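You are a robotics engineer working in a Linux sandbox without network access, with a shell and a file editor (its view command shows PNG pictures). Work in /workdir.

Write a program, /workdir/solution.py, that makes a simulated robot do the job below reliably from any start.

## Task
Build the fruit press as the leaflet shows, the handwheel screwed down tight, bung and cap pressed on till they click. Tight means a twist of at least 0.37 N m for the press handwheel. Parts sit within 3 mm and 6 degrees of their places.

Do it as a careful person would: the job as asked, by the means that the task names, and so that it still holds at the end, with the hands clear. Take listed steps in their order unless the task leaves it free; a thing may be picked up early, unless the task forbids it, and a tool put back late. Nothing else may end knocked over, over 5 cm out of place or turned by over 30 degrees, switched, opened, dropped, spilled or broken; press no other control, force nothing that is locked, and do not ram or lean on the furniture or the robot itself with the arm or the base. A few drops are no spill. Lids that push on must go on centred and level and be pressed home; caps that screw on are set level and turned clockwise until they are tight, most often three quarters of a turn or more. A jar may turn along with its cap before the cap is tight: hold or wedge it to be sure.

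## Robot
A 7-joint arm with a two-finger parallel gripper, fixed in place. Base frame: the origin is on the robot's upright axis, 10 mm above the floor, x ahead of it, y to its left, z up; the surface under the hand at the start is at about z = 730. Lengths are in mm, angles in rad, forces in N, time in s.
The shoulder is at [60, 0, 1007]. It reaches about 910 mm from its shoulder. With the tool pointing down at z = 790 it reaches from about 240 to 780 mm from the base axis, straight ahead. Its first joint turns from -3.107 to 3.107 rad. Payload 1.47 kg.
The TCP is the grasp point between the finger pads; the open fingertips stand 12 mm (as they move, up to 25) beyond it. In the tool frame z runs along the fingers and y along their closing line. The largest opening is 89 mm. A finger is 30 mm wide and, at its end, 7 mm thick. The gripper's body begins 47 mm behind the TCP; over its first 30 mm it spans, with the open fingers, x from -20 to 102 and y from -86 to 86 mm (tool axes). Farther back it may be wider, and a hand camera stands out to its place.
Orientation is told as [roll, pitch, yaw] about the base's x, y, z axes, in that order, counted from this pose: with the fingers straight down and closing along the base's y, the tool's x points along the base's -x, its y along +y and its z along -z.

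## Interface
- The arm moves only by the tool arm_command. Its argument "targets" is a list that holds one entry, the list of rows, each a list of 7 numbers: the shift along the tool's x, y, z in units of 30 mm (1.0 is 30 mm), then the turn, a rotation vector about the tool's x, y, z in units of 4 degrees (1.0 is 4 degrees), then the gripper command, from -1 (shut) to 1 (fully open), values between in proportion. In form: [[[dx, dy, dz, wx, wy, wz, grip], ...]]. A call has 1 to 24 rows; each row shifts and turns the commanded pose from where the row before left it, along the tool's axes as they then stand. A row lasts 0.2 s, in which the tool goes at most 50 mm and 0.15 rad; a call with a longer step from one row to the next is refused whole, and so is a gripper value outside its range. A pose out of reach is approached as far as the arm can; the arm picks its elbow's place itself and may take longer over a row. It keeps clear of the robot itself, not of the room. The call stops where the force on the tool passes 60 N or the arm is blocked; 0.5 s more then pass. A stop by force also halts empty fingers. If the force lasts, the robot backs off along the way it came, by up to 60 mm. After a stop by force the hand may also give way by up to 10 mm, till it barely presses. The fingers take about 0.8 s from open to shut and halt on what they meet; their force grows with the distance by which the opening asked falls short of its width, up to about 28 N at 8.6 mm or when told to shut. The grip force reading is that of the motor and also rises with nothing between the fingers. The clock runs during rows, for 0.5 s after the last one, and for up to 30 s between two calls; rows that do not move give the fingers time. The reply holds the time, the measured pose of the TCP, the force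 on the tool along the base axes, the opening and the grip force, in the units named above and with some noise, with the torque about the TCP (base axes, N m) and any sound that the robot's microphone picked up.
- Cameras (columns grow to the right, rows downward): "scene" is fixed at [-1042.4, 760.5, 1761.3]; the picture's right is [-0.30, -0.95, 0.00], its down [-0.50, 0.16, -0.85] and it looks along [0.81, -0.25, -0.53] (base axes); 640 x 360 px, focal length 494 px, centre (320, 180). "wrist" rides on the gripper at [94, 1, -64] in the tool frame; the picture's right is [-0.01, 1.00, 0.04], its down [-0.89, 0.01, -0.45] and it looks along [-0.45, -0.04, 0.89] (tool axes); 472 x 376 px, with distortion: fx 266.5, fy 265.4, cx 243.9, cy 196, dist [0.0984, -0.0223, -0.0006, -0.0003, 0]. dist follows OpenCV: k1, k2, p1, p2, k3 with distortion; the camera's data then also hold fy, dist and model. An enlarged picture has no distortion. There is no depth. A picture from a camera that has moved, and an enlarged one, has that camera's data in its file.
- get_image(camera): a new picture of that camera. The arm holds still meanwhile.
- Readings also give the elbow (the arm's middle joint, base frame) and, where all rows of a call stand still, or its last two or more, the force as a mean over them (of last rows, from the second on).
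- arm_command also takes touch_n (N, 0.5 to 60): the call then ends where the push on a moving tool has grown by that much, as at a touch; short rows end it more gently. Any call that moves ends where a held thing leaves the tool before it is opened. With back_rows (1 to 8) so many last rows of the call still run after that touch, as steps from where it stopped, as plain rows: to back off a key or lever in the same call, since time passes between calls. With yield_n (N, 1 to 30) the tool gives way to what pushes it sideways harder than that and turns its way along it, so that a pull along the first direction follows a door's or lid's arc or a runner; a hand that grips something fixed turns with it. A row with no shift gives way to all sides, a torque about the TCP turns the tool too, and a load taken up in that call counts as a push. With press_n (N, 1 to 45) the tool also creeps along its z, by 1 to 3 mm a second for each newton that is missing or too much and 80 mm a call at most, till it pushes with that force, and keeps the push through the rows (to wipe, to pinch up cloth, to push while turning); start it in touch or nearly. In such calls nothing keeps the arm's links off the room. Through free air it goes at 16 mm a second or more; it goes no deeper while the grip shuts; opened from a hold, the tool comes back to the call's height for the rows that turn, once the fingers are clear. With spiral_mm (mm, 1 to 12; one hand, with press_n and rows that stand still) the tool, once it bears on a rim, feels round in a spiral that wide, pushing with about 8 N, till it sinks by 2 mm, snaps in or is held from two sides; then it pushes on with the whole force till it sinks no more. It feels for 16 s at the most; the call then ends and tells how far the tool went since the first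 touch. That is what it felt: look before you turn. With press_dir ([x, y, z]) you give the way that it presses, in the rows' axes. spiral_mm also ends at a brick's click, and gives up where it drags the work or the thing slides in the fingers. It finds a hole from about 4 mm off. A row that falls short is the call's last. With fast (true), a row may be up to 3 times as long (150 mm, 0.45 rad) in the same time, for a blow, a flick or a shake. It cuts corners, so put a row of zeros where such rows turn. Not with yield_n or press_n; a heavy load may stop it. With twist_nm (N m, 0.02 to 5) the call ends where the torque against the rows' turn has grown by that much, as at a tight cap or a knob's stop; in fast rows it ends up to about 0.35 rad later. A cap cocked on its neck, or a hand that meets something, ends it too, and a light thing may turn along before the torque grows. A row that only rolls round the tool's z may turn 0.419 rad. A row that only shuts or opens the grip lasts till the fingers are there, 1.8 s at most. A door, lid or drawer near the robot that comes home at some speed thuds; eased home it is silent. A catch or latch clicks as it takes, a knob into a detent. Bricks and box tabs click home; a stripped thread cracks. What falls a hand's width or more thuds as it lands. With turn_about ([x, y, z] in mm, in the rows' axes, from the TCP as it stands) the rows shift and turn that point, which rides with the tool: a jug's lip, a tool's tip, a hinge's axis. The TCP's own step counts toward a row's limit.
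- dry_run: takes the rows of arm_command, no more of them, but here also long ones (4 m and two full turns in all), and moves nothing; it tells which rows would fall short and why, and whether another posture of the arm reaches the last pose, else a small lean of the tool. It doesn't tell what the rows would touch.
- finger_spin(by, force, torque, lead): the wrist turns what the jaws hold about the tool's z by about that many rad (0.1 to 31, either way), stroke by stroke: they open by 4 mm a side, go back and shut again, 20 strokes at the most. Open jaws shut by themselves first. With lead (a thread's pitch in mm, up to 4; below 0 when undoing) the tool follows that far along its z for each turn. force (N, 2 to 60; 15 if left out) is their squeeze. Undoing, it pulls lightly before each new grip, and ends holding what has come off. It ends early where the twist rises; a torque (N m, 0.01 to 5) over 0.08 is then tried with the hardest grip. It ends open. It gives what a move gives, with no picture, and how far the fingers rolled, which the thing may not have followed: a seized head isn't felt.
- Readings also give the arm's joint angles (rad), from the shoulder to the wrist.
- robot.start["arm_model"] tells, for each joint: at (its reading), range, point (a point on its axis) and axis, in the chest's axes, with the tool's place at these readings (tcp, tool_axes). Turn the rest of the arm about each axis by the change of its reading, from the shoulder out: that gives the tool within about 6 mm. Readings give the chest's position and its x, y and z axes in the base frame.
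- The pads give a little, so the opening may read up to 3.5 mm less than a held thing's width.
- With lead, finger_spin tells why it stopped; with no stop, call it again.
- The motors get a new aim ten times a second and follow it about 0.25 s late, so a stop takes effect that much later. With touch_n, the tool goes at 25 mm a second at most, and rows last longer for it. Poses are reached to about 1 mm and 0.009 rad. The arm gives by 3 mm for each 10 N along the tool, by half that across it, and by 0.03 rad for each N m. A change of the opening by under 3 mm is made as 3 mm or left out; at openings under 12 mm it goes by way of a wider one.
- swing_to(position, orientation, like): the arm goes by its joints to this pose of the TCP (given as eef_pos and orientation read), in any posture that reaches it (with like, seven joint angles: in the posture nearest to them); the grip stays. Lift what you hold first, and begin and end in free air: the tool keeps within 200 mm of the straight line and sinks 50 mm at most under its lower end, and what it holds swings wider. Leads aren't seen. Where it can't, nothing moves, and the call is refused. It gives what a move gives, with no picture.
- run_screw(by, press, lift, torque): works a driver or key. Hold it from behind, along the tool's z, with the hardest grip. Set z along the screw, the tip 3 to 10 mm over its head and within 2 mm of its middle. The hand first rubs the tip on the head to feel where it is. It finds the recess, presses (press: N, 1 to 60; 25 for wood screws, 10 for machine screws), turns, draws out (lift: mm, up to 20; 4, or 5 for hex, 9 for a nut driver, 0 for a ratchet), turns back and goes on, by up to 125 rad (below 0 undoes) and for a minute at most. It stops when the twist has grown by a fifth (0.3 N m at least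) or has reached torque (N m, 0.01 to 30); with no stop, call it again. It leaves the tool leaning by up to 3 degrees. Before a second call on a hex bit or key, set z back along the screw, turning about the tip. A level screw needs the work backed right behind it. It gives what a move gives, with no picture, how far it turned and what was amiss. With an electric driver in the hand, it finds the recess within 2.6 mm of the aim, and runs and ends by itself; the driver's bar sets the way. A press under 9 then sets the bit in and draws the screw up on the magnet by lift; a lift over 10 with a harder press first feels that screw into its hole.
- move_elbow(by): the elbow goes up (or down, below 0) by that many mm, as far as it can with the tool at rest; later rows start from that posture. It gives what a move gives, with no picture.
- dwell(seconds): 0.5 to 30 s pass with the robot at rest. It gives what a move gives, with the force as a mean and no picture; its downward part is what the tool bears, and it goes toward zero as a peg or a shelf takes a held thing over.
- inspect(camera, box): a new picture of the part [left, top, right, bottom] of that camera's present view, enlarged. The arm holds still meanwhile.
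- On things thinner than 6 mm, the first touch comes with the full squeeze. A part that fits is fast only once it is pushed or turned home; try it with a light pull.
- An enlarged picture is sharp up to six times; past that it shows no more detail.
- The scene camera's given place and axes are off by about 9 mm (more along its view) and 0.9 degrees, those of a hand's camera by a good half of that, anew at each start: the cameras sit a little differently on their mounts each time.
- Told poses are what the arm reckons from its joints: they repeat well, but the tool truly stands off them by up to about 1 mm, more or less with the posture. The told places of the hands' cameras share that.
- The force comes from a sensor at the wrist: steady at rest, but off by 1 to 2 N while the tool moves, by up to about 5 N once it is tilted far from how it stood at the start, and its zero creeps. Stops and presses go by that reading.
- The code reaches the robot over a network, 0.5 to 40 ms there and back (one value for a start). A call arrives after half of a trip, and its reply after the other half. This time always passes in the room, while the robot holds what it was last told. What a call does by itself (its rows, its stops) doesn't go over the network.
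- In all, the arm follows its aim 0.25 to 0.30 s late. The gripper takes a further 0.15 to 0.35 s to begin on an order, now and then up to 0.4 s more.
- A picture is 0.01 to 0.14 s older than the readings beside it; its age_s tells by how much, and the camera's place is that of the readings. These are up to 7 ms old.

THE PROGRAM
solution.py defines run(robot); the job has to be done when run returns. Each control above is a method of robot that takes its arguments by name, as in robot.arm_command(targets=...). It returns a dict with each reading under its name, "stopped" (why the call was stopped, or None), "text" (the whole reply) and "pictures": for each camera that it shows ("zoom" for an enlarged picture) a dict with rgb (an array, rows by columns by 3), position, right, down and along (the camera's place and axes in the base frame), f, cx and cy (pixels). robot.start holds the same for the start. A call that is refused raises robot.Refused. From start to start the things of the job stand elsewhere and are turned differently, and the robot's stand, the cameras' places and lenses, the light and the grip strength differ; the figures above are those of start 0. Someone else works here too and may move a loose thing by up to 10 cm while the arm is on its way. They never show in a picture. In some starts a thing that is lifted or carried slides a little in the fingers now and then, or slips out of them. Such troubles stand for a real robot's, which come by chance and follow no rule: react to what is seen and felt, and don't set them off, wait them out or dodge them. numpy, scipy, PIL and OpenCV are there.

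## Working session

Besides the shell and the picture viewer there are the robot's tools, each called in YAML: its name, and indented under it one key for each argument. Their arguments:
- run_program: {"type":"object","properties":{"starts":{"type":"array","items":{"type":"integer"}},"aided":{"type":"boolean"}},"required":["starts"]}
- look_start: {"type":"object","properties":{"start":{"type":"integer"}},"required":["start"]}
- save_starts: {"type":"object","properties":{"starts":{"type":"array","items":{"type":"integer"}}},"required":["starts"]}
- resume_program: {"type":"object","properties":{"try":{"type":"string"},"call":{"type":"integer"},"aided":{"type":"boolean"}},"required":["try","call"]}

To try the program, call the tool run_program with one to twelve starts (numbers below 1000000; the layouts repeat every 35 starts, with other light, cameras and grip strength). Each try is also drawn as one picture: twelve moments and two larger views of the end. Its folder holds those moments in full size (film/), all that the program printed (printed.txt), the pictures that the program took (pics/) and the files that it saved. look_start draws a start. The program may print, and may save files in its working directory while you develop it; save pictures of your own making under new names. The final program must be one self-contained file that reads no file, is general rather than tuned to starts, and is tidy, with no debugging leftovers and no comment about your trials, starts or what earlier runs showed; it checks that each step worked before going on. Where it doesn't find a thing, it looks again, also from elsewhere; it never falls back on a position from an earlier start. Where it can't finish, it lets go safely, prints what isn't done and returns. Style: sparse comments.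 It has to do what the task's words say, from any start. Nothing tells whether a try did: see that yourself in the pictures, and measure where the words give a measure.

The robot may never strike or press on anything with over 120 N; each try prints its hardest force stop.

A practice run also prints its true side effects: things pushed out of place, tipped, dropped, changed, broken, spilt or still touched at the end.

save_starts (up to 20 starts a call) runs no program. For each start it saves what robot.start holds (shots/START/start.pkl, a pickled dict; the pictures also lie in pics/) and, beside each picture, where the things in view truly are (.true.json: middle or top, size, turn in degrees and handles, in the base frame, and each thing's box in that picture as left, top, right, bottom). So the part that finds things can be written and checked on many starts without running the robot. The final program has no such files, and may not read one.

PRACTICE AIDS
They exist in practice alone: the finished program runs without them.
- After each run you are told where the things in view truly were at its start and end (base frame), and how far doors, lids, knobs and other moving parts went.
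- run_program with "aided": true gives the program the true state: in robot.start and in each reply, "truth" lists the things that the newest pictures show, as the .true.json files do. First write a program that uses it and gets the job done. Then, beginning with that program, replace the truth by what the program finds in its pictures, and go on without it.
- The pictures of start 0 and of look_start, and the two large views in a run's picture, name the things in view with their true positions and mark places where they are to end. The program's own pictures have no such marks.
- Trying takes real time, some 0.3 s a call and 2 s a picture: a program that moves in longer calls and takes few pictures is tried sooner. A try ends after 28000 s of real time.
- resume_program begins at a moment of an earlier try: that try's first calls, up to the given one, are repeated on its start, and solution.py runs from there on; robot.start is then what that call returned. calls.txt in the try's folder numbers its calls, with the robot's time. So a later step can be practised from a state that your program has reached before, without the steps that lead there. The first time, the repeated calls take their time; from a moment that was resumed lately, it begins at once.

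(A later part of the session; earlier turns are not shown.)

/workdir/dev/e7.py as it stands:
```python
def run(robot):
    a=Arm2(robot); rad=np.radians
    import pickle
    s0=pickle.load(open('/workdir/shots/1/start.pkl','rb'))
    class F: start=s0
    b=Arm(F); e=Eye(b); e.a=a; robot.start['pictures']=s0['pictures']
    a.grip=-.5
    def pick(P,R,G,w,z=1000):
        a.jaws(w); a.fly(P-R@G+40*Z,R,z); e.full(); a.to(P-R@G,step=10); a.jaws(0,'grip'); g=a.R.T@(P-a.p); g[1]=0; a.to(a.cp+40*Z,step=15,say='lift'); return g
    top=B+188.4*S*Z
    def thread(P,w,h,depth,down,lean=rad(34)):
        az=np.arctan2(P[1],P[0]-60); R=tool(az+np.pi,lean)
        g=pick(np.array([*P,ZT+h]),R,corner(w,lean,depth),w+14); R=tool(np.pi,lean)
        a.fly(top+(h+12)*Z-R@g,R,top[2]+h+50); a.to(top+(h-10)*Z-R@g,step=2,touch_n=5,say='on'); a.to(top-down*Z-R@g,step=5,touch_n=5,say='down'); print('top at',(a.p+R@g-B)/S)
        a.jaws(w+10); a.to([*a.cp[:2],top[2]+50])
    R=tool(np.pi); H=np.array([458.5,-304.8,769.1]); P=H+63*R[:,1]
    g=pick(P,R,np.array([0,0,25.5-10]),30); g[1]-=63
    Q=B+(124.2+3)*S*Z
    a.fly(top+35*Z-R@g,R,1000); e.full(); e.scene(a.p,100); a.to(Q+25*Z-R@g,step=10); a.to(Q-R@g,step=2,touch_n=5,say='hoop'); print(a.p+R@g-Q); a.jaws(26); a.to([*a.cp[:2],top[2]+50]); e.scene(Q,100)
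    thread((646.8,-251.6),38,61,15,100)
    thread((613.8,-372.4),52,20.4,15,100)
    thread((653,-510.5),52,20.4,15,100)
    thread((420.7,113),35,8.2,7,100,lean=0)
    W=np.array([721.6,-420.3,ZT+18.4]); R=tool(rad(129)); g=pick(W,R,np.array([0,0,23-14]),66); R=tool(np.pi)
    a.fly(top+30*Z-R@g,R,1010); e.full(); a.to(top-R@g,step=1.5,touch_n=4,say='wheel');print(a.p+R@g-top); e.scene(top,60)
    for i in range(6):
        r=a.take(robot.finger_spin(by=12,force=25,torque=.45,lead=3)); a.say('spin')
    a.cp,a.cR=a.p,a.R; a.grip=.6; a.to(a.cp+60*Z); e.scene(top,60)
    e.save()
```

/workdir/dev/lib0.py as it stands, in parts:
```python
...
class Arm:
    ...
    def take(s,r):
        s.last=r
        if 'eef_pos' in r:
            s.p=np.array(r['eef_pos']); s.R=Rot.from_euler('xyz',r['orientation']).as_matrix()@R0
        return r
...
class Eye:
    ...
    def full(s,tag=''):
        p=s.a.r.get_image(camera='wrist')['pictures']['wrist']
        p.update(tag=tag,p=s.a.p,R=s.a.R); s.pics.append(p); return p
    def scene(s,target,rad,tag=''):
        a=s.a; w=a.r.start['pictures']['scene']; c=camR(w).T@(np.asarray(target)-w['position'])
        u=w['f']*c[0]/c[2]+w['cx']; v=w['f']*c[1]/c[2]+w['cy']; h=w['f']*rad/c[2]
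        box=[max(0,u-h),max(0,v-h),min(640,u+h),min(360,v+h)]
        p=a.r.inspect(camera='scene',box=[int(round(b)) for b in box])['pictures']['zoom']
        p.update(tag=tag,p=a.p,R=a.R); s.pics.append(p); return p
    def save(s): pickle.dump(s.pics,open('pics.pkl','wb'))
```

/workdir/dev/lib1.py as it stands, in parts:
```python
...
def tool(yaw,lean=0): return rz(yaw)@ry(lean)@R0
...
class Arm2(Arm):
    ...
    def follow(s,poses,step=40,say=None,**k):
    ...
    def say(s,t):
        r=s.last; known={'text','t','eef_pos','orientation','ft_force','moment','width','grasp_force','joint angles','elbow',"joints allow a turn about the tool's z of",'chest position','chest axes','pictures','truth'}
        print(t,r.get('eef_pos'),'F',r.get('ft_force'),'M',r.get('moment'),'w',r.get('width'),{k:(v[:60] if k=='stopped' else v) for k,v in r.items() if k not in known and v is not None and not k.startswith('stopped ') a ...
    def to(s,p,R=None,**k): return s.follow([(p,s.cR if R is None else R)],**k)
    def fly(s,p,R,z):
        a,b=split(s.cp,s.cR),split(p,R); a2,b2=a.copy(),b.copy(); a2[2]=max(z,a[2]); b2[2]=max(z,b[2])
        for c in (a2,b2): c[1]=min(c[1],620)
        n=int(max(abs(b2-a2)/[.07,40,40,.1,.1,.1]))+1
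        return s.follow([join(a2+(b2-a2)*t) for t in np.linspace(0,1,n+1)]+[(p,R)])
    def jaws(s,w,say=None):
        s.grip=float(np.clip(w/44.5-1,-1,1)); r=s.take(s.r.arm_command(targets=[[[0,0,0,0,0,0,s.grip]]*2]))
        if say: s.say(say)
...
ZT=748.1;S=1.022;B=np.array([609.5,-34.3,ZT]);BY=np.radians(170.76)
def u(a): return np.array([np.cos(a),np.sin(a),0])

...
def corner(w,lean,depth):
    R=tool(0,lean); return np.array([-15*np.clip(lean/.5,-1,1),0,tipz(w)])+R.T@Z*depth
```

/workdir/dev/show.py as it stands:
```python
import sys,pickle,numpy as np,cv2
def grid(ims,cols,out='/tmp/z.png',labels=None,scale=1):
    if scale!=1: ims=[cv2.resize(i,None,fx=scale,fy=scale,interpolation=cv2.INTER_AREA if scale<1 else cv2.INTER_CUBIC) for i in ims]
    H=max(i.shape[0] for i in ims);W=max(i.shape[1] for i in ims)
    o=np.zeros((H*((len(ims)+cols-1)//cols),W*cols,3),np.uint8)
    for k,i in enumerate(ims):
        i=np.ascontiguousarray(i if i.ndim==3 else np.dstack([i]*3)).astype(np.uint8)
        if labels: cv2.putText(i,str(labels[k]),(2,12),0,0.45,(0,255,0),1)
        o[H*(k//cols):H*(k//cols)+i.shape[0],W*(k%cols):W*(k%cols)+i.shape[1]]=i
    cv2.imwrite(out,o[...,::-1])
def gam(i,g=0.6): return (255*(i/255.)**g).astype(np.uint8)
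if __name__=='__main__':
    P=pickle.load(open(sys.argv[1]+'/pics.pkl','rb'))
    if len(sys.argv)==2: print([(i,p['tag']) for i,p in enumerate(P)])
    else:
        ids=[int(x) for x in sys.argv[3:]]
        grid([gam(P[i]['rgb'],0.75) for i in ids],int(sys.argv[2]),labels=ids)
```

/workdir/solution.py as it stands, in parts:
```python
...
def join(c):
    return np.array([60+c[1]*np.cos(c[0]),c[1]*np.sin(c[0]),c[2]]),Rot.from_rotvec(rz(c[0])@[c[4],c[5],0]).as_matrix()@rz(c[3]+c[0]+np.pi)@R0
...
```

resume_program:
  try: "011_start1"
  call: 159

```text
start 1: the program ran to its end; ended at 466 s after 76 calls; force stops 0; side effects: none; picture: runs/012_start1/film.png
truly, at the start (base frame, mm): oak stave middle [492.0, 366.0, 800.0], turned 160.0 degrees; oak stave middle [478.0, 326.0, 800.0], turned 160.0 degrees; oak stave middle [463.0, 285.0, 800.0], turned 160.0 degrees; oak stave middle [449.0, 245.0, 800.0], turned 160.0 degrees; oak stave middle [434.0, 205.0, 800.0], turned 160.0 degrees; oak stave middle [554.0, 344.0, 800.0], turned 160.0 degrees; oak stave middle [539.0, 304.0, 800.0], turned 160.0 degrees; oak stave middle [525.0, 263.0, 800.0], turned 160.0 degrees; oak stave middle [510.0, 223.0, 800.0], turned 160.0 degrees; oak stave middle [495.0, 182.0, 800.0], turned 160.0 degrees; basket hoop middle [458.0, -304.0, 758.0], turned 29.0 degrees; drain grid middle [462.0, -535.0, 756.0], turned -179.0 degrees; pressing plate middle [647.0, -251.0, 779.0], turned -10.0 degrees; pressing block middle [614.0, -372.0, 758.0], turned 0.0 degrees; pressing block middle [653.0, -510.0, 758.0], turned -29.0 degrees; thrust ring middle [420.0, 112.0, 752.0], turned -149.0 degrees
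truly, at the end (base frame, mm): oak stave middle [651.0, -75.0, 829.0], turned -134.0 degrees; oak stave middle [619.0, -91.0, 829.0], turned -171.0 degrees; oak stave middle [583.0, -86.0, 829.0], turned 153.0 degrees; oak stave middle [557.0, -60.0, 829.0], turned 117.0 degrees; oak stave middle [546.0, 133.0, 753.0], turned 91.0 degrees; oak stave middle [568.0, 7.0, 829.0], turned -136.0 degrees; oak stave middle [600.0, 22.0, 829.0], turned -172.0 degrees; oak stave middle [634.0, 16.0, 829.0], turned 153.0 degrees; oak stave middle [658.0, -7.0, 830.0], turned 117.0 degrees; oak stave middle [664.0, -39.0, 830.0], turned -99.0 degrees; basket hoop middle [606.0, -38.0, 869.0], turned 29.0 degrees; pressing plate middle [609.0, -35.0, 830.0], turned 32.0 degrees; pressing block middle [609.0, -35.0, 871.0], turned 50.0 degrees; pressing block middle [610.0, -34.0, 891.0], turned 9.0 degrees; thrust ring middle [610.0, -34.0, 905.0], turned -165.0 degrees; press handwheel middle [722.0, -420.0, 757.0], turned 129.0 degrees
04, -0.03] w 50.8 {}
on [608.0, -33.3, 981.5] F [0.1, 0.1, 0.9] M [-0.04, 0.06, -0.02] w 50.8 {'stopped': 'stopped in row 5: the force on the tool changed by as much a'}
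down [608.4, -33.3, 981.4] F [-0.2, 0.3, 1.2] M [-0.04, 0.08, -0.02] w 50.8 {'stopped': 'stopped in row 3: the force on the tool changed by as much a'}
top at [  1.   1. 217.]
grip [653.2, -510.9, 781.2] F [0.0, 0.1, 0.4] M [0.02, 0.02, 0.01] w 52.8 {}
lift [652.9, -510.2, 821.2] F [0.2, 0.1, 0.0] M [0.03, 0.04, -0.01] w 52.8 {}
on [609.3, -34.9, 962.5] F [0.3, 0.1, 0.0] M [-0.05, 0.07, -0.01] w 52.4 {}
down [610.5, -34.5, 913.4] F [0.5, -0.1, 0.8] M [-0.01, 0.02, 0.01] w 52.4 {'stopped': 'stopped in row 13: the force on the tool changed by as much '}
top at [  0.6  -0.2 149.3]
grip [420.4, 112.3, 773.9] F [0.2, 0.2, 0.1] M [-0.05, 0.02, 0.0] w 33.6 {}
lift [420.0, 112.7, 813.7] F [0.0, 0.3, -0.6] M [-0.05, 0.01, 0.0] w 33.6 {}
on [608.9, -35.2, 955.6] F [0.0, 0.2, -0.3] M [-0.03, 0.01, 0.01] w 33.6 {}
down [609.4, -34.7, 927.4] F [-0.3, 0.1, 0.5] M [-0.01, -0.03, 0.01] w 33.6 {'stopped': 'stopped in row 8: the force on the tool changed by as much a'}
top at [  0.4  -0.4 158.2]
grip [660.6, -382.5, 889.8] F [0.1, 0.2, 0.1] M [-0.03, 0.01, 0.01] w 0.0 {}
lift [658.9, -381.9, 895.8] F [-0.3, -0.4, 0.5] M [0.02, -0.01, 0.0] w 0.0 {'out of reach, approached as far as the arm can': 'row 1 (row 1: the arm is stretched; short by 7.0 mm and 0.0 rad)'}
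wheel [541.3, -33.7, 1063.4] F [0.0, 0.2, 0.4] M [-0.02, 0.01, 0.01] w 0.0 {}
[-0.5  0.6 -0.6]
spin [541.3, -33.8, 1063.5] F [0.0, 0.1, 0.3] M [-0.02, 0.0, 0.01] w 0.0 {'stopped': 'the jaws are shut, and hold nothing', 'fingers rolled': 0.0, 'strokes': 0}
spin [541.3, -33.7, 1063.5] F [-0.2, 0.2, 0.3] M [-0.03, -0.02, 0.01] w 0.0 {'stopped': 'the jaws are shut, and hold nothing', 'fingers rolled': 0.0, 'strokes': 0}
spin [541.3, -33.8, 1063.5] F [0.0, 0.1, 0.4] M [-0.02, 0.0, 0.01] w 0.0 {'stopped': 'the jaws are shut, and hold nothing', 'fingers rolled': 0.0, 'strokes': 0}
spin [541.3, -33.8, 1063.5] F [-0.1, 0.1, 0.4] M [-0.02, -0.02, 0.0] w 0.0 {'stopped': 'the jaws are shut, and hold nothing', 'fingers rolled': 0.0, 'strokes': 0}
spin [541.3, -33.8, 1063.5] F [0.0, 0.1, 0.2] M [-0.01, 0.0, 0.01] w 0.0 {'stopped': 'the jaws are shut, and hold nothing', 'fingers rolled': 0.0, 'strokes': 0}
spin [541.3, -33.8, 1063.5] F [0.0, 0.1, 0.4] M [-0.02, 0.0, 0.01] w 0.0 {'stopped': 'the jaws are shut, and hold nothing', 'fingers rolled': 0.0, 'strokes': 0}
```

```bash
cd /workdir; head -11 runs/012_start1/printed.txt | cut -c1-150 | sed "s/the force on the tool changed by as much//"; python3 dev/show.py runs/012_start1 4 0 1 2 3 4 5 6 7; python3 -c "
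import cv2;i=cv2.imread('/tmp/z.png');cv2.imwrite('/tmp/z.png',cv2.resize(i,None,fx=.75,fy=.75,interpolation=cv2.INTER_AREA))"; tail -22 runs/012_start1/calls.txt | tr '\n' ';'
```

```text
grip [458.8, -368.1, 785.5] F [-0.2, 0.3, 0.2] M [-0.13, -0.02, 0.01] w 15.6 {}
lift [458.8, -368.1, 826.4] F [-0.2, 0.3, -1.1] M [-0.14, -0.02, 0.0] w 15.6 {}
hoop [610.2, -98.7, 904.1] F [-0.1, -1.8, -0.7] M [-0.33, -0.04, 0.03] w 15.2 {'stopped': 'stopped in row 11: 
[ 0.4 -1.4  9.6]
grip [645.7, -250.4, 822.2] F [0.2, 0.1, 0.1] M [-0.02, 0.01, -0.04] w 35.6 {}
lift [645.5, -250.3, 862.0] F [-0.2, 0.5, -0.7] M [-0.05, 0.0, -0.03] w 35.6 {}
on [607.7, -34.4, 1005.0] F [0.2, 0.1, -1.0] M [-0.03, 0.03, -0.01] w 35.6 {}
down [607.8, -34.4, 962.8] F [0.1, -1.2, -0.7] M [-0.12, 0.08, -0.02] w 34.4 {'stopped': 'stopped in row 11:  
top at [ -0.2  -0.1 197.3]
grip [612.3, -370.8, 780.0] F [0.1, 0.0, 0.4] M [0.03, 0.03, 0.0] w 50.8 {}
lift [612.6, -370.7, 820.0] F [0.3, 0.4, -0.2] M [-0.03, 0.04, -0.03] w 50.8 {}
214 431.2 s arm_command;215 433.4 s arm_command;216 434.7 s arm_command;217 435.7 s arm_command;218 437.0 s arm_command;219 440.6 s arm_command;220 440.6 s get_image;221 441.4 s arm_command;222 443.1 s arm_command;223 443.9 s arm_command;224 448.0 s arm_command;225 448.0 s get_image;226 452.6 s arm_command;227 452.6 s inspect;228 454.7 s finger_spin;229 456.7 s finger_spin;230 458.8 s finger_spin;231 460.8 s finger_spin;232 462.9 s finger_spin;233 464.9 s finger_spin;234 466.4 s arm_command;235 466.4 s inspect;
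```

View /tmp/z.png

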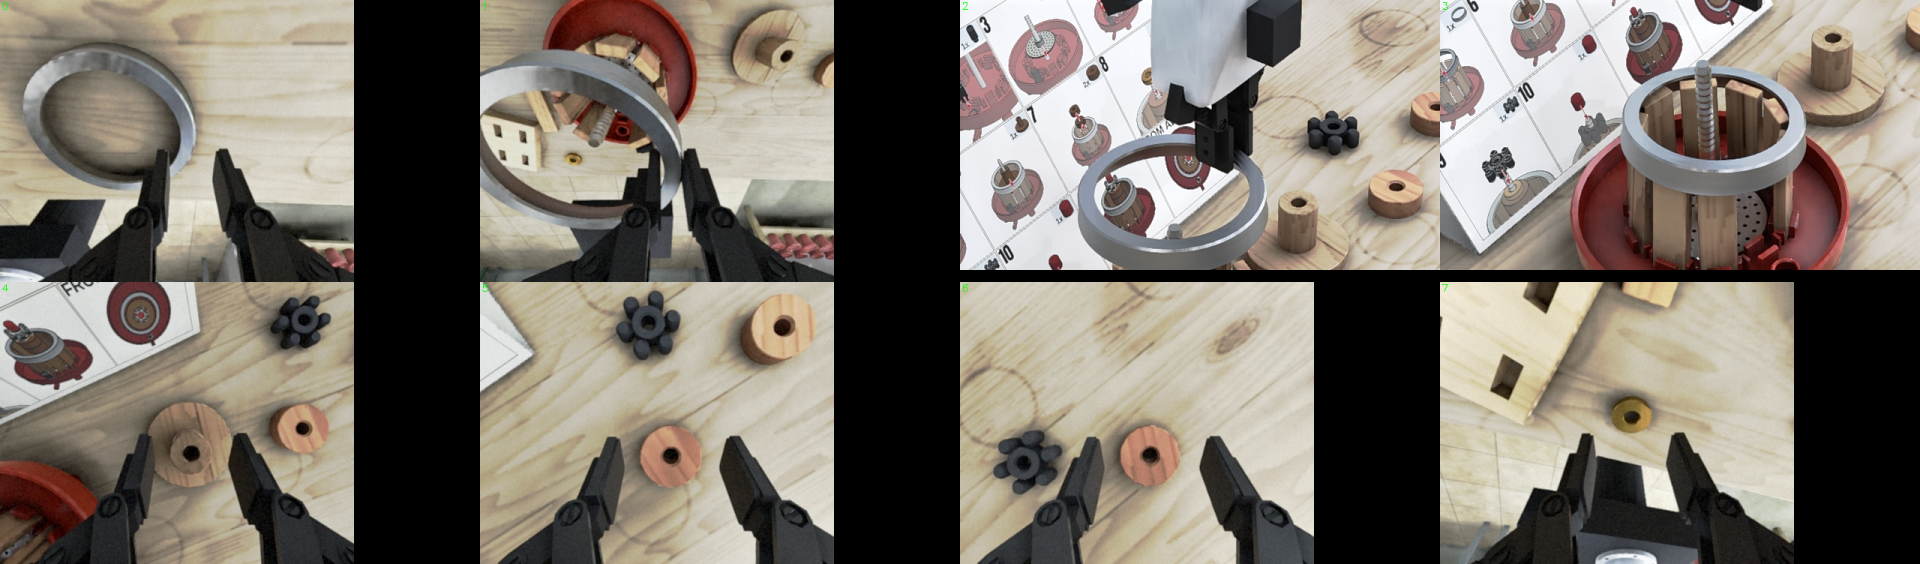

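```bash
cd /workdir; python3 - <<'E'
s=open('dev/e7.py').read()
i=s.index("    a.fly(top+35*Z-R@g,R,1000)")
s=s[:i]+'''    a.fly(top+35*Z-R@g,R,1000); a.to(Q+25*Z-R@g,step=10,say='25'); e.scene(Q,70); e.full()
    a.to(Q+12*Z-R@g,step=2,touch_n=5,say='12'); e.scene(Q,70); e.full()
    a.to(Q-R@g,step=2,touch_n=5,say='hoop'); print(a.p+R@g-Q); e.scene(Q,70); a.jaws(26,'open'); e.scene(Q,70); a.to(a.cp+20*Z,step=3,say='up'); e.scene(Q,70);a.to([*a.cp[:2],top[2]+50]); e.scene(Q,70)
    e.save()
'''
open('dev/e8.py','w').write(s)
E
cat dev/lib0.py dev/lib1.py dev/e8.py > solution.py
```

```text
(no output)
```

resume_program:
  try: "011_start1"
  call: 159

```text
start 1: the program ran to its end; ended at 353 s after 21 calls; force stops 0; side effects: none; picture: runs/013_start1/film.png
truly, at the start (base frame, mm): oak stave middle [492.0, 366.0, 800.0], turned 160.0 degrees; oak stave middle [478.0, 326.0, 800.0], turned 160.0 degrees; oak stave middle [463.0, 285.0, 800.0], turned 160.0 degrees; oak stave middle [449.0, 245.0, 800.0], turned 160.0 degrees; oak stave middle [434.0, 205.0, 800.0], turned 160.0 degrees; oak stave middle [554.0, 344.0, 800.0], turned 160.0 degrees; oak stave middle [539.0, 304.0, 800.0], turned 160.0 degrees; oak stave middle [525.0, 263.0, 800.0], turned 160.0 degrees; oak stave middle [510.0, 223.0, 800.0], turned 160.0 degrees; oak stave middle [495.0, 182.0, 800.0], turned 160.0 degrees; basket hoop middle [458.0, -304.0, 758.0], turned 29.0 degrees; drain grid middle [462.0, -535.0, 756.0], turned -179.0 degrees; pressing plate middle [647.0, -251.0, 779.0], turned -10.0 degrees; pressing block middle [614.0, -372.0, 758.0], turned 0.0 degrees; pressing block middle [653.0, -510.0, 758.0], turned -29.0 degrees; thrust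 ring middle [420.0, 112.0, 752.0], turned -149.0 degrees
truly, at the end (base frame, mm): oak stave middle [650.0, -75.0, 829.0], turned -135.0 degrees; oak stave middle [619.0, -91.0, 829.0], turned -171.0 degrees; oak stave middle [583.0, -86.0, 829.0], turned 153.0 degrees; oak stave middle [560.0, -59.0, 829.0], turned 117.0 degrees; oak stave middle [546.0, 133.0, 753.0], turned 91.0 degrees; oak stave middle [572.0, 4.0, 829.0], turned -135.0 degrees; oak stave middle [602.0, 19.0, 829.0], turned -171.0 degrees; oak stave middle [635.0, 15.0, 829.0], turned 153.0 degrees; oak stave middle [662.0, -8.0, 829.0], turned 117.0 degrees; oak stave middle [667.0, -43.0, 829.0], turned -99.0 degrees; basket hoop middle [618.0, -43.0, 871.0], turned 29.0 degrees; drain grid middle [609.0, -34.0, 791.0], turned -122.0 degrees; pressing plate middle [647.0, -251.0, 779.0], turned -10.0 degrees; pressing block middle [614.0, -372.0, 758.0], turned 0.0 degrees; pressing block middle [653.0, -510.0, 758.0], turned -29.0 degrees; thrust ring middle [420.0, 112.0, 752.0], turned -149.0 degrees
grip [458.1, -368.6, 786.0] F [-0.3, -0.1, 0.0] M [-0.05, 0.01, 0.01] w 15.6 {}
lift [458.6, -368.1, 826.1] F [-0.1, 0.5, -1.3] M [-0.17, -0.01, 0.0] w 15.6 {}
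25 [608.9, -97.3, 921.3] F [-0.2, 0.4, -1.0] M [-0.15, -0.03, 0.0] w 15.6 {}
12 [609.2, -97.6, 908.2] F [-0.2, 0.3, -1.1] M [-0.13, -0.02, 0.0] w 15.6 {}
hoop [609.3, -99.2, 904.3] F [0.9, -1.5, -1.2] M [-0.35, -0.13, -0.02] w 15.6 {'stopped': 'stopped in row 6: the force on the tool changed by as much a'}
[ 0.3 -1.9  9.3]
open [608.7, -97.5, 904.1] F [-0.1, 0.4, 0.2] M [-0.06, -0.01, 0.0] w 25.6 {}
up [608.6, -97.7, 924.7] F [-0.2, 0.3, 0.2] M [-0.05, -0.02, 0.0] w 26.0 {}
```

```bash
cd /workdir; python3 dev/show.py runs/013_start1 3 1 3 5 6 7 8
```

```text
(no output)
```

View /tmp/z.png

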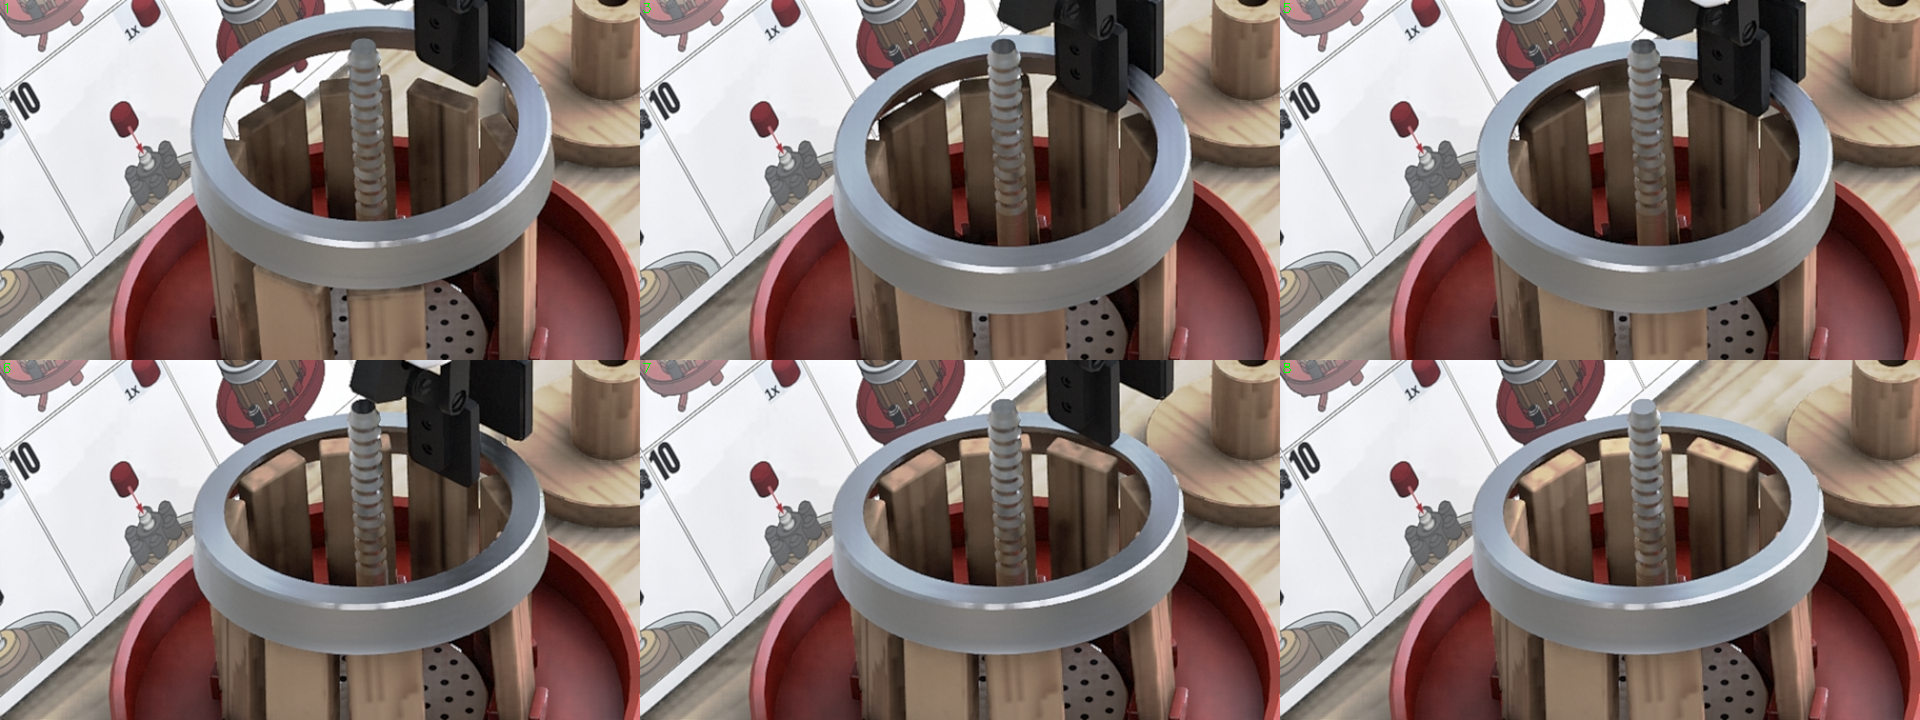

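```bash
cd /workdir
python3 - <<'E'
s=open('dev/e7.py').read()
i=s.index("    R=tool(np.pi); H=")
s=s[:i]+'''    a.grip=0.05
    W=np.array([721.6,-420.3,ZT+18.4]); R=tool(rad(129+60-0),rad(28)); g=pick(W,R,corner(52,rad(28),16.5)+[3,0,0],66)
    W=np.array([520,-260,ZT+18.4]); R=tool(rad(180),rad(28)); a.fly(W-R@g+15*Z,R,850); a.to(W-R@g-2*Z,step=2,touch_n=3); a.jaws(66); a.to(a.cp+50*Z)
    R=tool(np.pi); g=pick(W,R,np.array([0,0,23-14]),66,850)
    a.fly(top+30*Z-R@g,R,1010); e.full(); a.to(top-R@g,step=1.5,touch_n=4,say='wheel');print(a.p+R@g-top); e.scene(top,60)
    for i in range(6):
        r=a.take(robot.finger_spin(by=12,force=25,torque=.45,lead=3)); a.say('spin')
        if r['stopped']: break
    a.cp,a.cR=a.p,a.R; a.grip=.6; a.to(a.cp+60*Z); e.scene(top,60)
    C=np.array([565.5,96,ZT+20.4]); R=tool(rad(160+90)); g=pick(C,R,np.array([0,0,25.5-13]),34); R=tool(np.pi)
    a.fly(top+32*Z-R@g,R,1010); e.full(); a.to(top-R@g,step=1.5,touch_n=4,say='cap');print(a.p+R@g-top)
    for f in (15,30,45):
        r=a.follow([(a.cp,a.cR)]*4,press_n=f,say='press'); print(a.p+R@g-top)
    a.jaws(34); a.to(a.cp+60*Z); e.scene(top,60)
    c=np.array([458.4,-60.4,ZT+10.5]); d=np.arctan2(.97,-.22)
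    R=tool(d+np.pi,rad(57)); g=pick(c,R,corner(21,rad(57),8.5),36,1000); e.scene(a.p,80); e.full()
    foot=g+R.T@u(d)*23.8; R=tool(rad(170),rad(-33)); c=np.array([460,-260,ZT])
    a.fly(c-R@foot+20*Z,R,900); a.to(c-R@foot-2*Z,step=1.5,touch_n=3,say='stand'); e.scene(a.p,110); a.jaws(36); a.to(a.cp+60*Z)
    R=tool(BY-rad(90)); g=pick(c+38.5*Z,R,np.array([0,0,9.]),36,850); foot=g+[0,0,38.5]
    D=B+83.7*S*u(BY)+44.6*S*Z
    a.fly(D-R@foot+15*Z,R,950); a.to(D-R@foot-12*Z,step=1,touch_n=6); print(a.p+R@foot-D)
    for f in (15,30,45):
        r=a.follow([(a.cp,a.cR)]*4,press_n=f,say='press'); print(a.p+R@foot-D)
    a.jaws(28); a.to(a.cp+150*Z); e.scene(D,50)
    e.save()
'''
s=s.replace("e.full(); a.to(P-R@G,step=10)","a.to(P-R@G,step=10)")
open('dev/e9.py','w').write(s)
E
cat dev/lib0.py dev/lib1.py dev/e9.py > solution.py
```

```text
(no output)
```

resume_program:
  try: "012_start1"
  call: 216

```text
start 1: the program ran to its end; ended at 561 s after 62 calls; force stops 1, the hardest at 112 N; side effects: press handle was dropped, not set down; picture: runs/014_start1/film.png
truly, at the start (base frame, mm): oak stave middle [492.0, 366.0, 800.0], turned 160.0 degrees; oak stave middle [478.0, 326.0, 800.0], turned 160.0 degrees; oak stave middle [463.0, 285.0, 800.0], turned 160.0 degrees; oak stave middle [449.0, 245.0, 800.0], turned 160.0 degrees; oak stave middle [434.0, 205.0, 800.0], turned 160.0 degrees; oak stave middle [554.0, 344.0, 800.0], turned 160.0 degrees; oak stave middle [539.0, 304.0, 800.0], turned 160.0 degrees; oak stave middle [525.0, 263.0, 800.0], turned 160.0 degrees; oak stave middle [510.0, 223.0, 800.0], turned 160.0 degrees; oak stave middle [495.0, 182.0, 800.0], turned 160.0 degrees; basket hoop middle [458.0,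 -304.0, 758.0], turned 29.0 degrees; drain grid middle [462.0, -535.0, 756.0], turned -179.0 degrees; pressing plate middle [647.0, -251.0, 779.0], turned -10.0 degrees; pressing block middle [614.0, -372.0, 758.0], turned 0.0 degrees; pressing block middle [653.0, -510.0, 758.0], turned -29.0 degrees; thrust ring middle [420.0, 112.0, 752.0], turned -149.0 degrees
truly, at the end (base frame, mm): oak stave middle [651.0, -75.0, 829.0], turned -135.0 degrees; oak stave middle [619.0, -91.0, 829.0], turned -171.0 degrees; oak stave middle [584.0, -84.0, 829.0], turned 153.0 degrees; oak stave middle [560.0, -59.0, 829.0], turned 117.0 degrees; oak stave middle [551.0, 129.0, 753.0], turned 91.0 degrees; oak stave middle [570.0, 6.0, 829.0], turned -134.0 degrees; oak stave middle [601.0, 23.0, 829.0], turned -171.0 degrees; oak stave middle [636.0, 18.0, 829.0], turned 153.0 degrees; oak stave middle [659.0, -9.0, 829.0], turned 117.0 degrees; oak stave middle [667.0, -43.0, 829.0], turned -99.0 degrees; basket hoop middle [615.0, -34.0, 868.0], turned 33.0 degrees; drain grid middle [609.0, -34.0, 791.0], turned -122.0 degrees; pressing plate middle [609.0, -34.0, 903.0], turned 18.0 degrees; pressing block middle [667.0, -260.0, 768.0], turned -3.0 degrees; pressing block middle [712.0, -238.0, 758.0], turned -78.0 degrees; thrust ring middle [420.0, 112.0, 752.0], turned -149.0 degrees
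.0] w 52.0 {'stopped': 'stopped in row 9: the force on the tool changed by as much a'}
grip [520.6, -260.0, 776.8] F [0.0, -0.1, 0.3] M [-0.01, 0.0, 0.01] w 52.4 {}
lift [520.6, -260.1, 816.4] F [-0.1, 0.1, -1.4] M [-0.01, -0.01, 0.0] w 52.4 {}
wheel [614.6, -34.3, 999.0] F [0.5, 0.3, 0.7] M [-0.01, -0.01, 0.01] w 52.0 {'stopped': 'stopped in row 4: the force on the tool changed by as much a'}
[ 4.5  0.  48.1]
spin [614.4, -35.4, 995.9] F [-0.1, 0.2, 0.3] M [-0.03, -0.01, 0.01] w 0.0 {'stopped': 'the grip shut on nothing', 'heard': 'thud, thud, thud', 'fingers rolled': 2.793, 'strokes': 2}
grip [566.6, 95.9, 783.8] F [-0.5, 0.0, 5.3] M [0.05, 0.05, 0.0] w 21.6 {}
lift [565.6, 96.5, 819.9] F [0.1, 0.2, 0.1] M [-0.03, 0.02, 0.01] w 21.6 {}
cap [610.6, -34.9, 976.4] F [-0.2, 0.0, 0.8] M [0.0, 0.01, 0.01] w 21.6 {'stopped': 'stopped in row 11: the force on the tool changed by as much '}
[ 0.8 -0.6 20.5]
press [611.8, -34.8, 976.6] F [-3.4, 0.3, 15.1] M [-0.03, 0.16, 0.01] w 21.6 {}
[ 2.  -0.5 20.7]
press [610.0, -35.3, 971.2] F [-12.6, 0.7, 30.7] M [0.09, 0.45, 0.04] w 22.0 {}
[ 0.2 -1.  15.3]
press [613.6, -34.8, 960.9] F [2.9, 2.0, 14.5] M [-0.09, 0.06, 0.02] w 22.4 {}
[ 3.8 -0.5  5. ]
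grip [468.9, -73.7, 786.9] F [5.7, 1.3, 20.9] M [-0.47, -0.94, 0.08] w 19.6 {}
lift [463.0, -73.3, 816.8] F [0.1, -0.1, -0.4] M [-0.04, 0.04, -0.02] w 19.6 {}
stand [487.7, -265.3, 788.1] F [-0.3, 0.2, 0.6] M [0.01, -0.01, 0.01] w 19.6 {'stopped': 'stopped in row 15: the force on the tool changed by as much '}
grip [459.6, -259.8, 796.2] F [-0.1, 0.4, 0.5] M [-0.06, 0.02, 0.0] w 20.4 {}
lift [460.0, -260.0, 835.8] F [0.2, 0.1, -0.2] M [-0.02, 0.04, 0.0] w 20.4 {}
None [530.5, -18.4, 894.2] F [-3.1, -0.1, 4.1] M [-0.05, -0.01, -0.04] w 20.0 {'stopped': 'stopped in row 14: the force on the tool passed its limit at', 'stops so far': '1, the hardest at 112 N'}
None [529.7, -18.6, 894.3] F [-0.3, 0.1, 0.9] M [-0.06, 0.02, -0.01] w 20.4 {'stopped': 'stopped in row 6: the force on the tool changed by as much a', 'stops so far': '1, the hardest at 112 N'}
[ 4.6  1.9 52.5]
press [530.5, -18.2, 893.9] F [-8.7, 0.5, 14.9] M [-0.07, -0.17, -0.06] w 20.0 {'stops so far': '1, the hardest at 112 N'}
[ 5.4  2.3 52.1]
press [530.6, -18.1, 893.4] F [-16.9, 1.5, 30.4] M [-0.06, -0.34, -0.14] w 20.0 {'stops so far': '1, the hardest at 112 N'}
[ 5.5  2.4 51.6]
press [530.7, -18.2, 893.1] F [-25.3, 1.7, 44.6] M [-0.1, -0.48, -0.2] w 20.0 {'stops so far': '1, the hardest at 112 N'}
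[ 5.6  2.3 51.3]
```

```bash
mkdir -p /workdir/dev/src; cd /workdir
cat > dev/build.py <<'E'
import sys,glob,re
final='final' in sys.argv
extra=[a for a in sys.argv[1:] if a.endswith('.py')]
s='\n\n'.join(open(f).read().rstrip()+'\n' for f in sorted(glob.glob('/workdir/dev/src/*.py'))+extra)
if final: s=''.join(l for l in s.splitlines(True) if '#dbg' not in l)
open('/workdir/dev/sol.py' if 'lib' in sys.argv else '/workdir/solution.py','w').write(s)
E
cat > dev/src/a_geom.py <<'E'
"""Builds the fruit press: bung, grid, staves, hoop, plate, blocks, thrust ring, handwheel, cap.

Lengths are in mm, angles in rad. The hand camera is calibrated on the table's grain, every
part is found by fitting its outline, and moves are checked against a model of the table top.
"""
import itertools

import cv2
import numpy as np
from scipy.optimize import least_squares
from scipy.spatial.transform import Rotation

UP = np.array([0.0, 0.0, 1.0])
SHOULDER = np.array([60.0, 0.0, 1007.0])
FINGERS_DOWN = np.diag([-1.0, 1.0, -1.0])
DEG = np.pi / 180
np.set_printoptions(suppress=True, linewidth=170, precision=1)  #dbg


class Trouble(Exception):
    """A step did not work."""


class Dropped(Trouble):
    """The held part left the fingers."""


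def unit(v):
    return v / np.maximum(np.linalg.norm(v, axis=-1, keepdims=True), 1e-9)


def wrap(angle):
    return (angle + np.pi) % (2 * np.pi) - np.pi


def heading(angle):
    return np.stack([np.cos(angle), np.sin(angle), np.zeros_like(angle, float)], -1)


def turn(vector):
    return cv2.Rodrigues(np.array(vector, float))[0]


def turn_vector(matrix):
    return Rotation.from_matrix(matrix).as_rotvec()


def yawed(angle):
    return turn([0, 0, angle])


def swing(a, b):
    """The shortest rotation vector that takes direction a to direction b."""
    axis = np.cross(a, b)
    return unit(axis) * np.arctan2(np.linalg.norm(axis), a @ b)


def azimuth(p):
    return np.arctan2(p[1] - SHOULDER[1], p[0] - SHOULDER[0])


def apart(a, b):
    return np.linalg.norm((a - b)[..., :2], axis=-1)


def polar(angle, radius, z):
    return SHOULDER * [1, 1, 0] + radius * heading(angle) + z * UP


class Pose:
    def __init__(self, p=(0, 0, 0), R=np.eye(3)):
        self.p, self.R = np.array(p, float), R

    def __matmul__(self, other):
        if isinstance(other, Pose):
            return Pose(self @ other.p, self.R @ other.R)
        return np.asarray(other) @ self.R.T + self.p

    def __add__(self, shift):
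        return Pose(self.p + shift, self.R)

    def inv(self):
        return Pose(-self.R.T @ self.p, self.R.T)

    @property
    def yaw(self):
        return np.arctan2(self.R[1, 0], self.R[0, 0])

    @property
    def tilt(self):
        return np.arccos(np.clip(self.R[2, 2], -1, 1))


def hand_axes(yaw, lean=0.0):
    """Tool axes with the camera toward yaw; a positive lean raises the camera."""
    return yawed(yaw + np.pi) @ turn([0, lean, 0]) @ FINGERS_DOWN


def to_arm_coordinates(pose):
    """Azimuth, radius, height, roll and tilt, in which straight paths avoid the wrist's stop."""
    angle, tilt = azimuth(pose.p), swing(-UP, pose.R[:, 2])
    roll = wrap(Pose(R=turn(-tilt) @ pose.R).yaw - angle)
    return np.r_[angle, apart(pose.p, SHOULDER), pose.p[2], roll, (yawed(-angle) @ tilt)[:2]]


def from_arm_coordinates(c):
    return Pose(polar(*c[:3]), turn(yawed(c[0]) @ [c[4], c[5], 0]) @ hand_axes(c[0] + c[3]))


def wrist_centre(pose):
    flange = pose.p - 247 * pose.R[:, 2]
    across = heading(azimuth(flange) + np.pi / 2)
    return flange - 76 * unit(np.cross(pose.R[:, 2], across))


def stretch(pose):
    return np.linalg.norm(wrist_centre(pose) - SHOULDER)


def in_reach(pose, limit=640):
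    return (230 < stretch(pose) < limit and apart(wrist_centre(pose), SHOULDER) > 150
            and abs(to_arm_coordinates(pose)[3]) < 2.55)
E
cat > dev/src/b_arm.py <<'E'
class Arm:
    """Turns poses into rows, and keeps an estimate of the pose that the arm was last told."""

    def __init__(self, robot):
        self.robot = robot
        self.grip = 1.0
        self.heard = ""
        self.read(robot.start)
        self.resync()

    def read(self, reply):
        self.reply = reply
        axes = Rotation.from_euler("xyz", reply["orientation"]).as_matrix() @ FINGERS_DOWN
        self.pose = Pose(reply["eef_pos"], axes)
        self.width = reply["width"]
        self.force = np.array(reply.get("mean force", reply["ft_force"]))
        self.heard += reply.get("heard") or ""
        if reply.get("heard"): print("   heard", reply["heard"], reply["t"])  #dbg
        return reply

    def resync(self):
        self.aim, self.shift_doubt, self.turn_doubt = self.pose, 1.0, 1.0

    def rows(self, poses, step, angle):
        rows, at = [], self.aim
        for pose in poses:
            shift, spin = pose.p - at.p, turn_vector(at.R.T @ pose.R)
            n = int(max(np.linalg.norm(shift) / step, np.linalg.norm(spin) / angle)) + 1
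            for k in range(n):
                along = (at.R @ turn(spin * k / n)).T @ shift / n
                rows.append(np.r_[along / 30, spin / n / (4 * DEG), self.grip].tolist())
            at = pose
        return rows

    def can_follow(self, poses):
        picks = np.unique(np.linspace(0, len(poses) - 1, 24).round().astype(int))
        try:
            reply = self.robot.dry_run(targets=[self.rows([poses[k] for k in picks], 4000, 7)])
        except self.robot.Refused:
            return False
        if "would fall short" in reply["text"]: print("   dry", reply["text"][:170])  #dbg
        return "would fall short" not in reply["text"]

    def send(self, rows, **options):
        """Runs rows and returns why they stopped, if they did."""
        for k in range(0, len(rows), 24):
            reply = self.read(self.robot.arm_command(targets=[rows[k:k + 24]], **options))
            why = reply["stopped"]
            if why and "left the tool" in why:
                self.resync()
                raise Dropped("it slipped out of the fingers")
            if why or "out of reach" in reply["text"]:
                return why or "out of reach"
        return None

    def follow(self, poses, step=30.0):
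        """Moves through free air."""
        way = np.linalg.norm(poses[-1].p - self.aim.p)
        why = self.send(self.rows(poses, step, 0.14))
        if why:
            self.resync()
            raise Trouble(why)
        goal = poses[-1]
        self.shift_doubt += self.turn_doubt * (way / 150) ** 2 + 0.02
        self.turn_doubt += 0.01
        if np.linalg.norm(self.pose.p - goal.p) > 2.5:
            self.shift_doubt += 5
        self.shift_doubt /= 1 + self.shift_doubt
        self.turn_doubt /= 1 + self.turn_doubt
        self.aim = Pose(goal.p + self.shift_doubt * (self.pose.p - goal.p),
                        turn(self.turn_doubt * turn_vector(self.pose.R @ goal.R.T)) @ goal.R)

    def feel(self, shift, force, step=4.9):
        """Moves straight until the push grows by force; tells whether it touched."""
        start, way = self.aim, unit(shift)
        why = self.send(self.rows([start + shift], step, 1), touch_n=force)
        self.aim = start + (way * ((self.pose.p - start.p) @ way) if why else shift)
        if why and "as much as was asked" not in why:
            self.resync()
            raise Trouble(why)
        return bool(why)

    def press(self, force, rows=4, **options):
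        """Pushes straight down with that force."""
        down = (self.aim.R.T @ -UP).tolist()
        self.send([[0] * 6 + [self.grip]] * rows, press_n=force, press_dir=down, **options)
        self.resync()

    def jaws(self, opening):
        self.grip = float(np.clip(opening / 44.5 - 1, -1, 1))
        self.read(self.robot.arm_command(targets=[[[0] * 6 + [self.grip]]]))

    def rest(self):
        self.read(self.robot.dwell(seconds=0.5))
E
cat > dev/src/c_view.py <<'E'
def camera_pose(picture):
    u, _, v = np.linalg.svd(np.array([picture["right"], picture["down"], picture["along"]]).T)
    return Pose(picture["position"], u @ v)


class View:
    """An undistorted picture with its camera."""

    def __init__(self, picture, correction):
        self.rgb = picture["rgb"]
        self.f, self.centre = picture["f"], np.array([picture["cx"], picture["cy"]]) - 0.5
        self.told = camera_pose(picture)
        self.camera = self.told @ correction
        self.tone = np.log(cv2.GaussianBlur(self.rgb.astype(np.float32), (0, 0), 0.8) + 20)
        self.clear = np.zeros(self.rgb.shape[:2], np.uint8)
        self.clear[2:-2, 2:-2] = 1

    def project(self, points):
        c = (points - self.camera.p) @ self.camera.R
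        return c[..., :2] / np.maximum(c[..., 2:], 1.0) * self.f + self.centre

    def at_pixels(self, uv):
        """Log colours at a 2-D array of pixels, and where these are usable."""
        uv = uv.astype(np.float32)
        return (cv2.remap(self.tone, uv, None, cv2.INTER_LINEAR, borderMode=cv2.BORDER_REPLICATE),
                cv2.remap(self.clear, uv, None, cv2.INTER_NEAREST) > 0)

    def sample(self, points):
        return self.at_pixels(self.project(points))

    def hide(self, corners):
        outline = cv2.convexHull(self.project(corners).clip(-2e4, 2e4).astype(np.int32))
        cv2.fillConvexPoly(self.clear, outline, 0)


class HandCamera:
    def __init__(self, arm):
        self.arm = arm
        self.lens = arm.robot.start["pictures"]["wrist"]
        self.told_mount = arm.pose.inv() @ camera_pose(self.lens)
        self.correction = Pose()

    @property
    def mount(self):
        return self.told_mount @ self.correction

    def standpoint(self, target, distance, roll, slant=0.0):
        """The tool pose that shows target clear of the fingers, slant away from straight down."""
        axes = hand_axes(azimuth(target) + roll, 0.3 + slant)
        ray = np.array([-np.sin(0.3), 0, np.cos(0.3)])
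        return Pose(target - axes @ (self.mount.p + distance * ray), axes)

    def take(self, box=(0, 0, 1, 1)):
        height, width = self.lens["rgb"].shape[:2]
        box = (np.clip(box, 0, 1) * [width, height, width, height]).round().astype(int).tolist()
        picture = self.arm.robot.inspect(camera="wrist", box=box)["pictures"]["zoom"]
        view = View(picture, self.correction)
        view.tool = view.told @ self.told_mount.inv()
        for solid in finger_solids(self.arm.width):
            view.hide(view.tool @ solid.corners(1.0 if self.correction.p.any() else 7.0))
        return view

    def zoom(self, target, radius):
        c = (self.arm.pose @ self.mount).inv() @ target
        size = np.array(self.lens["rgb"].shape[1::-1])
        depth = max(c[2], 30.0)
        half = max(self.lens["f"] * radius * np.linalg.norm(c) / depth ** 2, 31)
        middle = c[:2] / depth * self.lens["f"] + [self.lens["cx"], self.lens["cy"]]
        middle = np.clip(middle, 20, size - 20)
        return self.take(np.r_[(middle - half) / size, (middle + half) / size])


def level_grid(low, high, pitch, z):
    x, y = np.meshgrid(np.arange(low[0], high[0], pitch), np.arange(low[1], high[1], pitch))
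    return np.dstack([x, y, np.full_like(x, z)])


def blur(image, sigma):
    return cv2.GaussianBlur(image, (0, 0), sigma)


def grain_matches(views, centre, z, search):
    """Pairs of camera rays that show the same patch of the table."""
    pitch, half = 1.3, 12
    reach = half + search
    grid = level_grid(centre - 340, centre + 340, pitch, z)
    grains = []
    for view in views:
        tone, usable = view.sample(grid)
        band = blur(tone.mean(2), 0.6) - blur(tone.mean(2), 3)
        usable = cv2.erode(usable.astype(np.uint8), np.ones((2 * half + 3,) * 2, np.uint8))
        usable = np.pad(usable[reach:-reach, reach:-reach], reach)
        grains.append((band / np.sqrt(blur(band * band, 4) + 1e-4), usable))
    matches = []
    for i, (a, usable) in enumerate(grains):
        spots = cv2.goodFeaturesToTrack(a, 90, 0.05, 18, mask=usable, blockSize=15)
        for x, y in [] if spots is None else spots[:, 0].astype(int):
            patch = a[y - half:y + half + 1, x - half:x + half + 1]
            for j, (b, seen) in enumerate(grains):
                if i == j or not seen[y, x]:
                    continue
                window = b[y - reach:y + reach + 1, x - reach:x + reach + 1]
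                score = cv2.matchTemplate(window, patch, cv2.TM_CCOEFF_NORMED)
                _, best, _, (u, v) = cv2.minMaxLoc(score)
                if best < 0.65 or min(u, v) == 0 or max(u, v) == 2 * search:
                    continue
                before, after = score[[v, v - 1], [u - 1, u]], score[[v, v + 1], [u + 1, u]]
                peak = [u, v] + (after - before) / (4 * best - 2 * (after + before) + 1e-9)
                other = grid[y, x] + pitch * np.r_[peak - search, 0]
                matches.append([i, j, *(views[i].camera.inv() @ grid[y, x]), *(views[j].camera.inv() @ other)])
    return np.array(matches)


def calibrate(views, centre, z):
    """The camera's true seat on the hand and the table's height, from overlapping views."""
    told_p, told_R = np.array([v.told.p for v in views]), np.array([v.told.R for v in views])
    x = guess = np.r_[np.zeros(6), z]
    spread = np.array([5, 5, 5, 0.01, 0.01, 0.01, 20])

    def gaps(x):
        places, axes = told_p + told_R @ x[:3], told_R @ turn(x[3:6])
        hits, heights = [], 0
        for side in (0, 1):
            k = matches[:, side].astype(int)
            rays = np.einsum("nij,nj->ni", axes[k], matches[:, 2 + 3 * side:5 + 3 * side])
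            hits.append(places[k, :2] + rays[:, :2] * (x[6] - places[k, 2:]) / rays[:, 2:])
            heights = heights + places[k, 2:] - x[6]
        return np.r_[((hits[0] - hits[1]) * 800 / heights).ravel(), (x - guess) / spread]

    for search, tolerances in ((22, (6, 1.5)), (6, (0.8,)), (3, (0.4,))):
        matches = grain_matches(views, centre, x[6], search)
        if len(matches) < 60:
            raise Trouble("the table shows too little to calibrate the camera")
        for tolerance in tolerances:
            x = least_squares(gaps, x, loss="cauchy", f_scale=tolerance, x_scale=spread).x
        correction = Pose(x[:3], turn(x[3:6]))
        for view in views:
            view.camera = view.told @ correction
    print("cal", len(matches), x * [1, 1, 1, 1e3, 1e3, 1e3, 1], round(np.median(abs(gaps(x))), 2))  #dbg
    return correction, x[6]


def redness(tone):
    return tone[..., 0] - tone[..., 1]


def reddest_disc(views, z):
    """Roughly where the press's tray is, and how well it stands out."""
    grid = level_grid([-300, -950], [1000, 950], 5.0, z)
    total, count = 0, 1e-3
    for view in views:
        tone, usable = view.sample(grid)
        if usable.any():
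            red = redness(tone) - np.median(redness(tone)[usable])
            total, count = total + usable * red.clip(0, 0.7), count + usable
    disc = cv2.getStructuringElement(cv2.MORPH_ELLIPSE, (43, 43)).astype(float)
    score = cv2.filter2D(total / count, -1, disc / disc.sum())
    score[abs(apart(grid, SHOULDER) - 550) > 300] = 0
    _, best, _, (x, y) = cv2.minMaxLoc(score)
    return grid[y, x], best
E
cat > dev/src/d_solids.py <<'E'
class Box:
    def __init__(self, low, high):
        self.middle = (np.array(low, float) + high) / 2
        self.half = abs(self.middle - low)

    def corners(self, grow=0.0):
        return self.middle + (self.half + grow) * list(itertools.product((-1, 1), repeat=3))


def fingertip(opening):
    """How far the fingertips stand beyond the TCP."""
    return float(np.interp(opening, [25, 50, 70, 89], [25.5, 23.3, 19.3, 12.9]))


def finger_solids(opening):
    tip, y = fingertip(opening), opening / 2
    parts = ((15, y, y + 7, tip - 18, tip), (16, y, y + 13, tip - 62, tip - 15),
             (17, y * 0.7, y + 26, tip - 75, tip - 42))
    return [Box([-x, side * y0, z0], [x, side * y1, z1]) for x, y0, y1, z0, z1 in parts for side in (-1, 1)]
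E
cat > dev/e10.py <<'E'
def run(robot):
    arm=Arm(robot); cam=HandCamera(arm)
    def go(pose):
        a,b=to_arm_coordinates(arm.aim),to_arm_coordinates(pose)
        n=int(max(abs(b-a)/[.06,35,35,.1,.1,.1]))+1
        P=[from_arm_coordinates(a+(b-a)*t) for t in np.linspace(0,1,n+1)[1:]]
        if not arm.can_follow(P): print('skip',stretch(pose)); return False
        arm.follow(P,45); return True
    c,sc=reddest_disc([View(robot.start['pictures']['scene'],Pose())],785); print(c,sc,apart(c,SHOULDER),azimuth(c)/DEG)
    go(arm.aim+UP*max(0,1080-arm.aim.p[2]))
    for roll,slant in ((2.2,0),(1.1,.35),(0,0),(0,.5),(-1.1,.35),(-2.2,0),(-1.5,-.35)):
        if go(cam.standpoint(c,380,roll,slant)): cam.take(); cam.zoom(c,125)
    for k in range(-6,7):
        az=azimuth(c)+k*14*DEG
        if go(Pose(polar(az,540,1140),hand_axes(az-np.pi/2,.2))): cam.take((0,0,.55,.55)); cam.take((.45,0,1,.55))
    print(arm.reply['joint angles'])
E
python3 dev/build.py dev/e10.py
```

```text
(no output)
```

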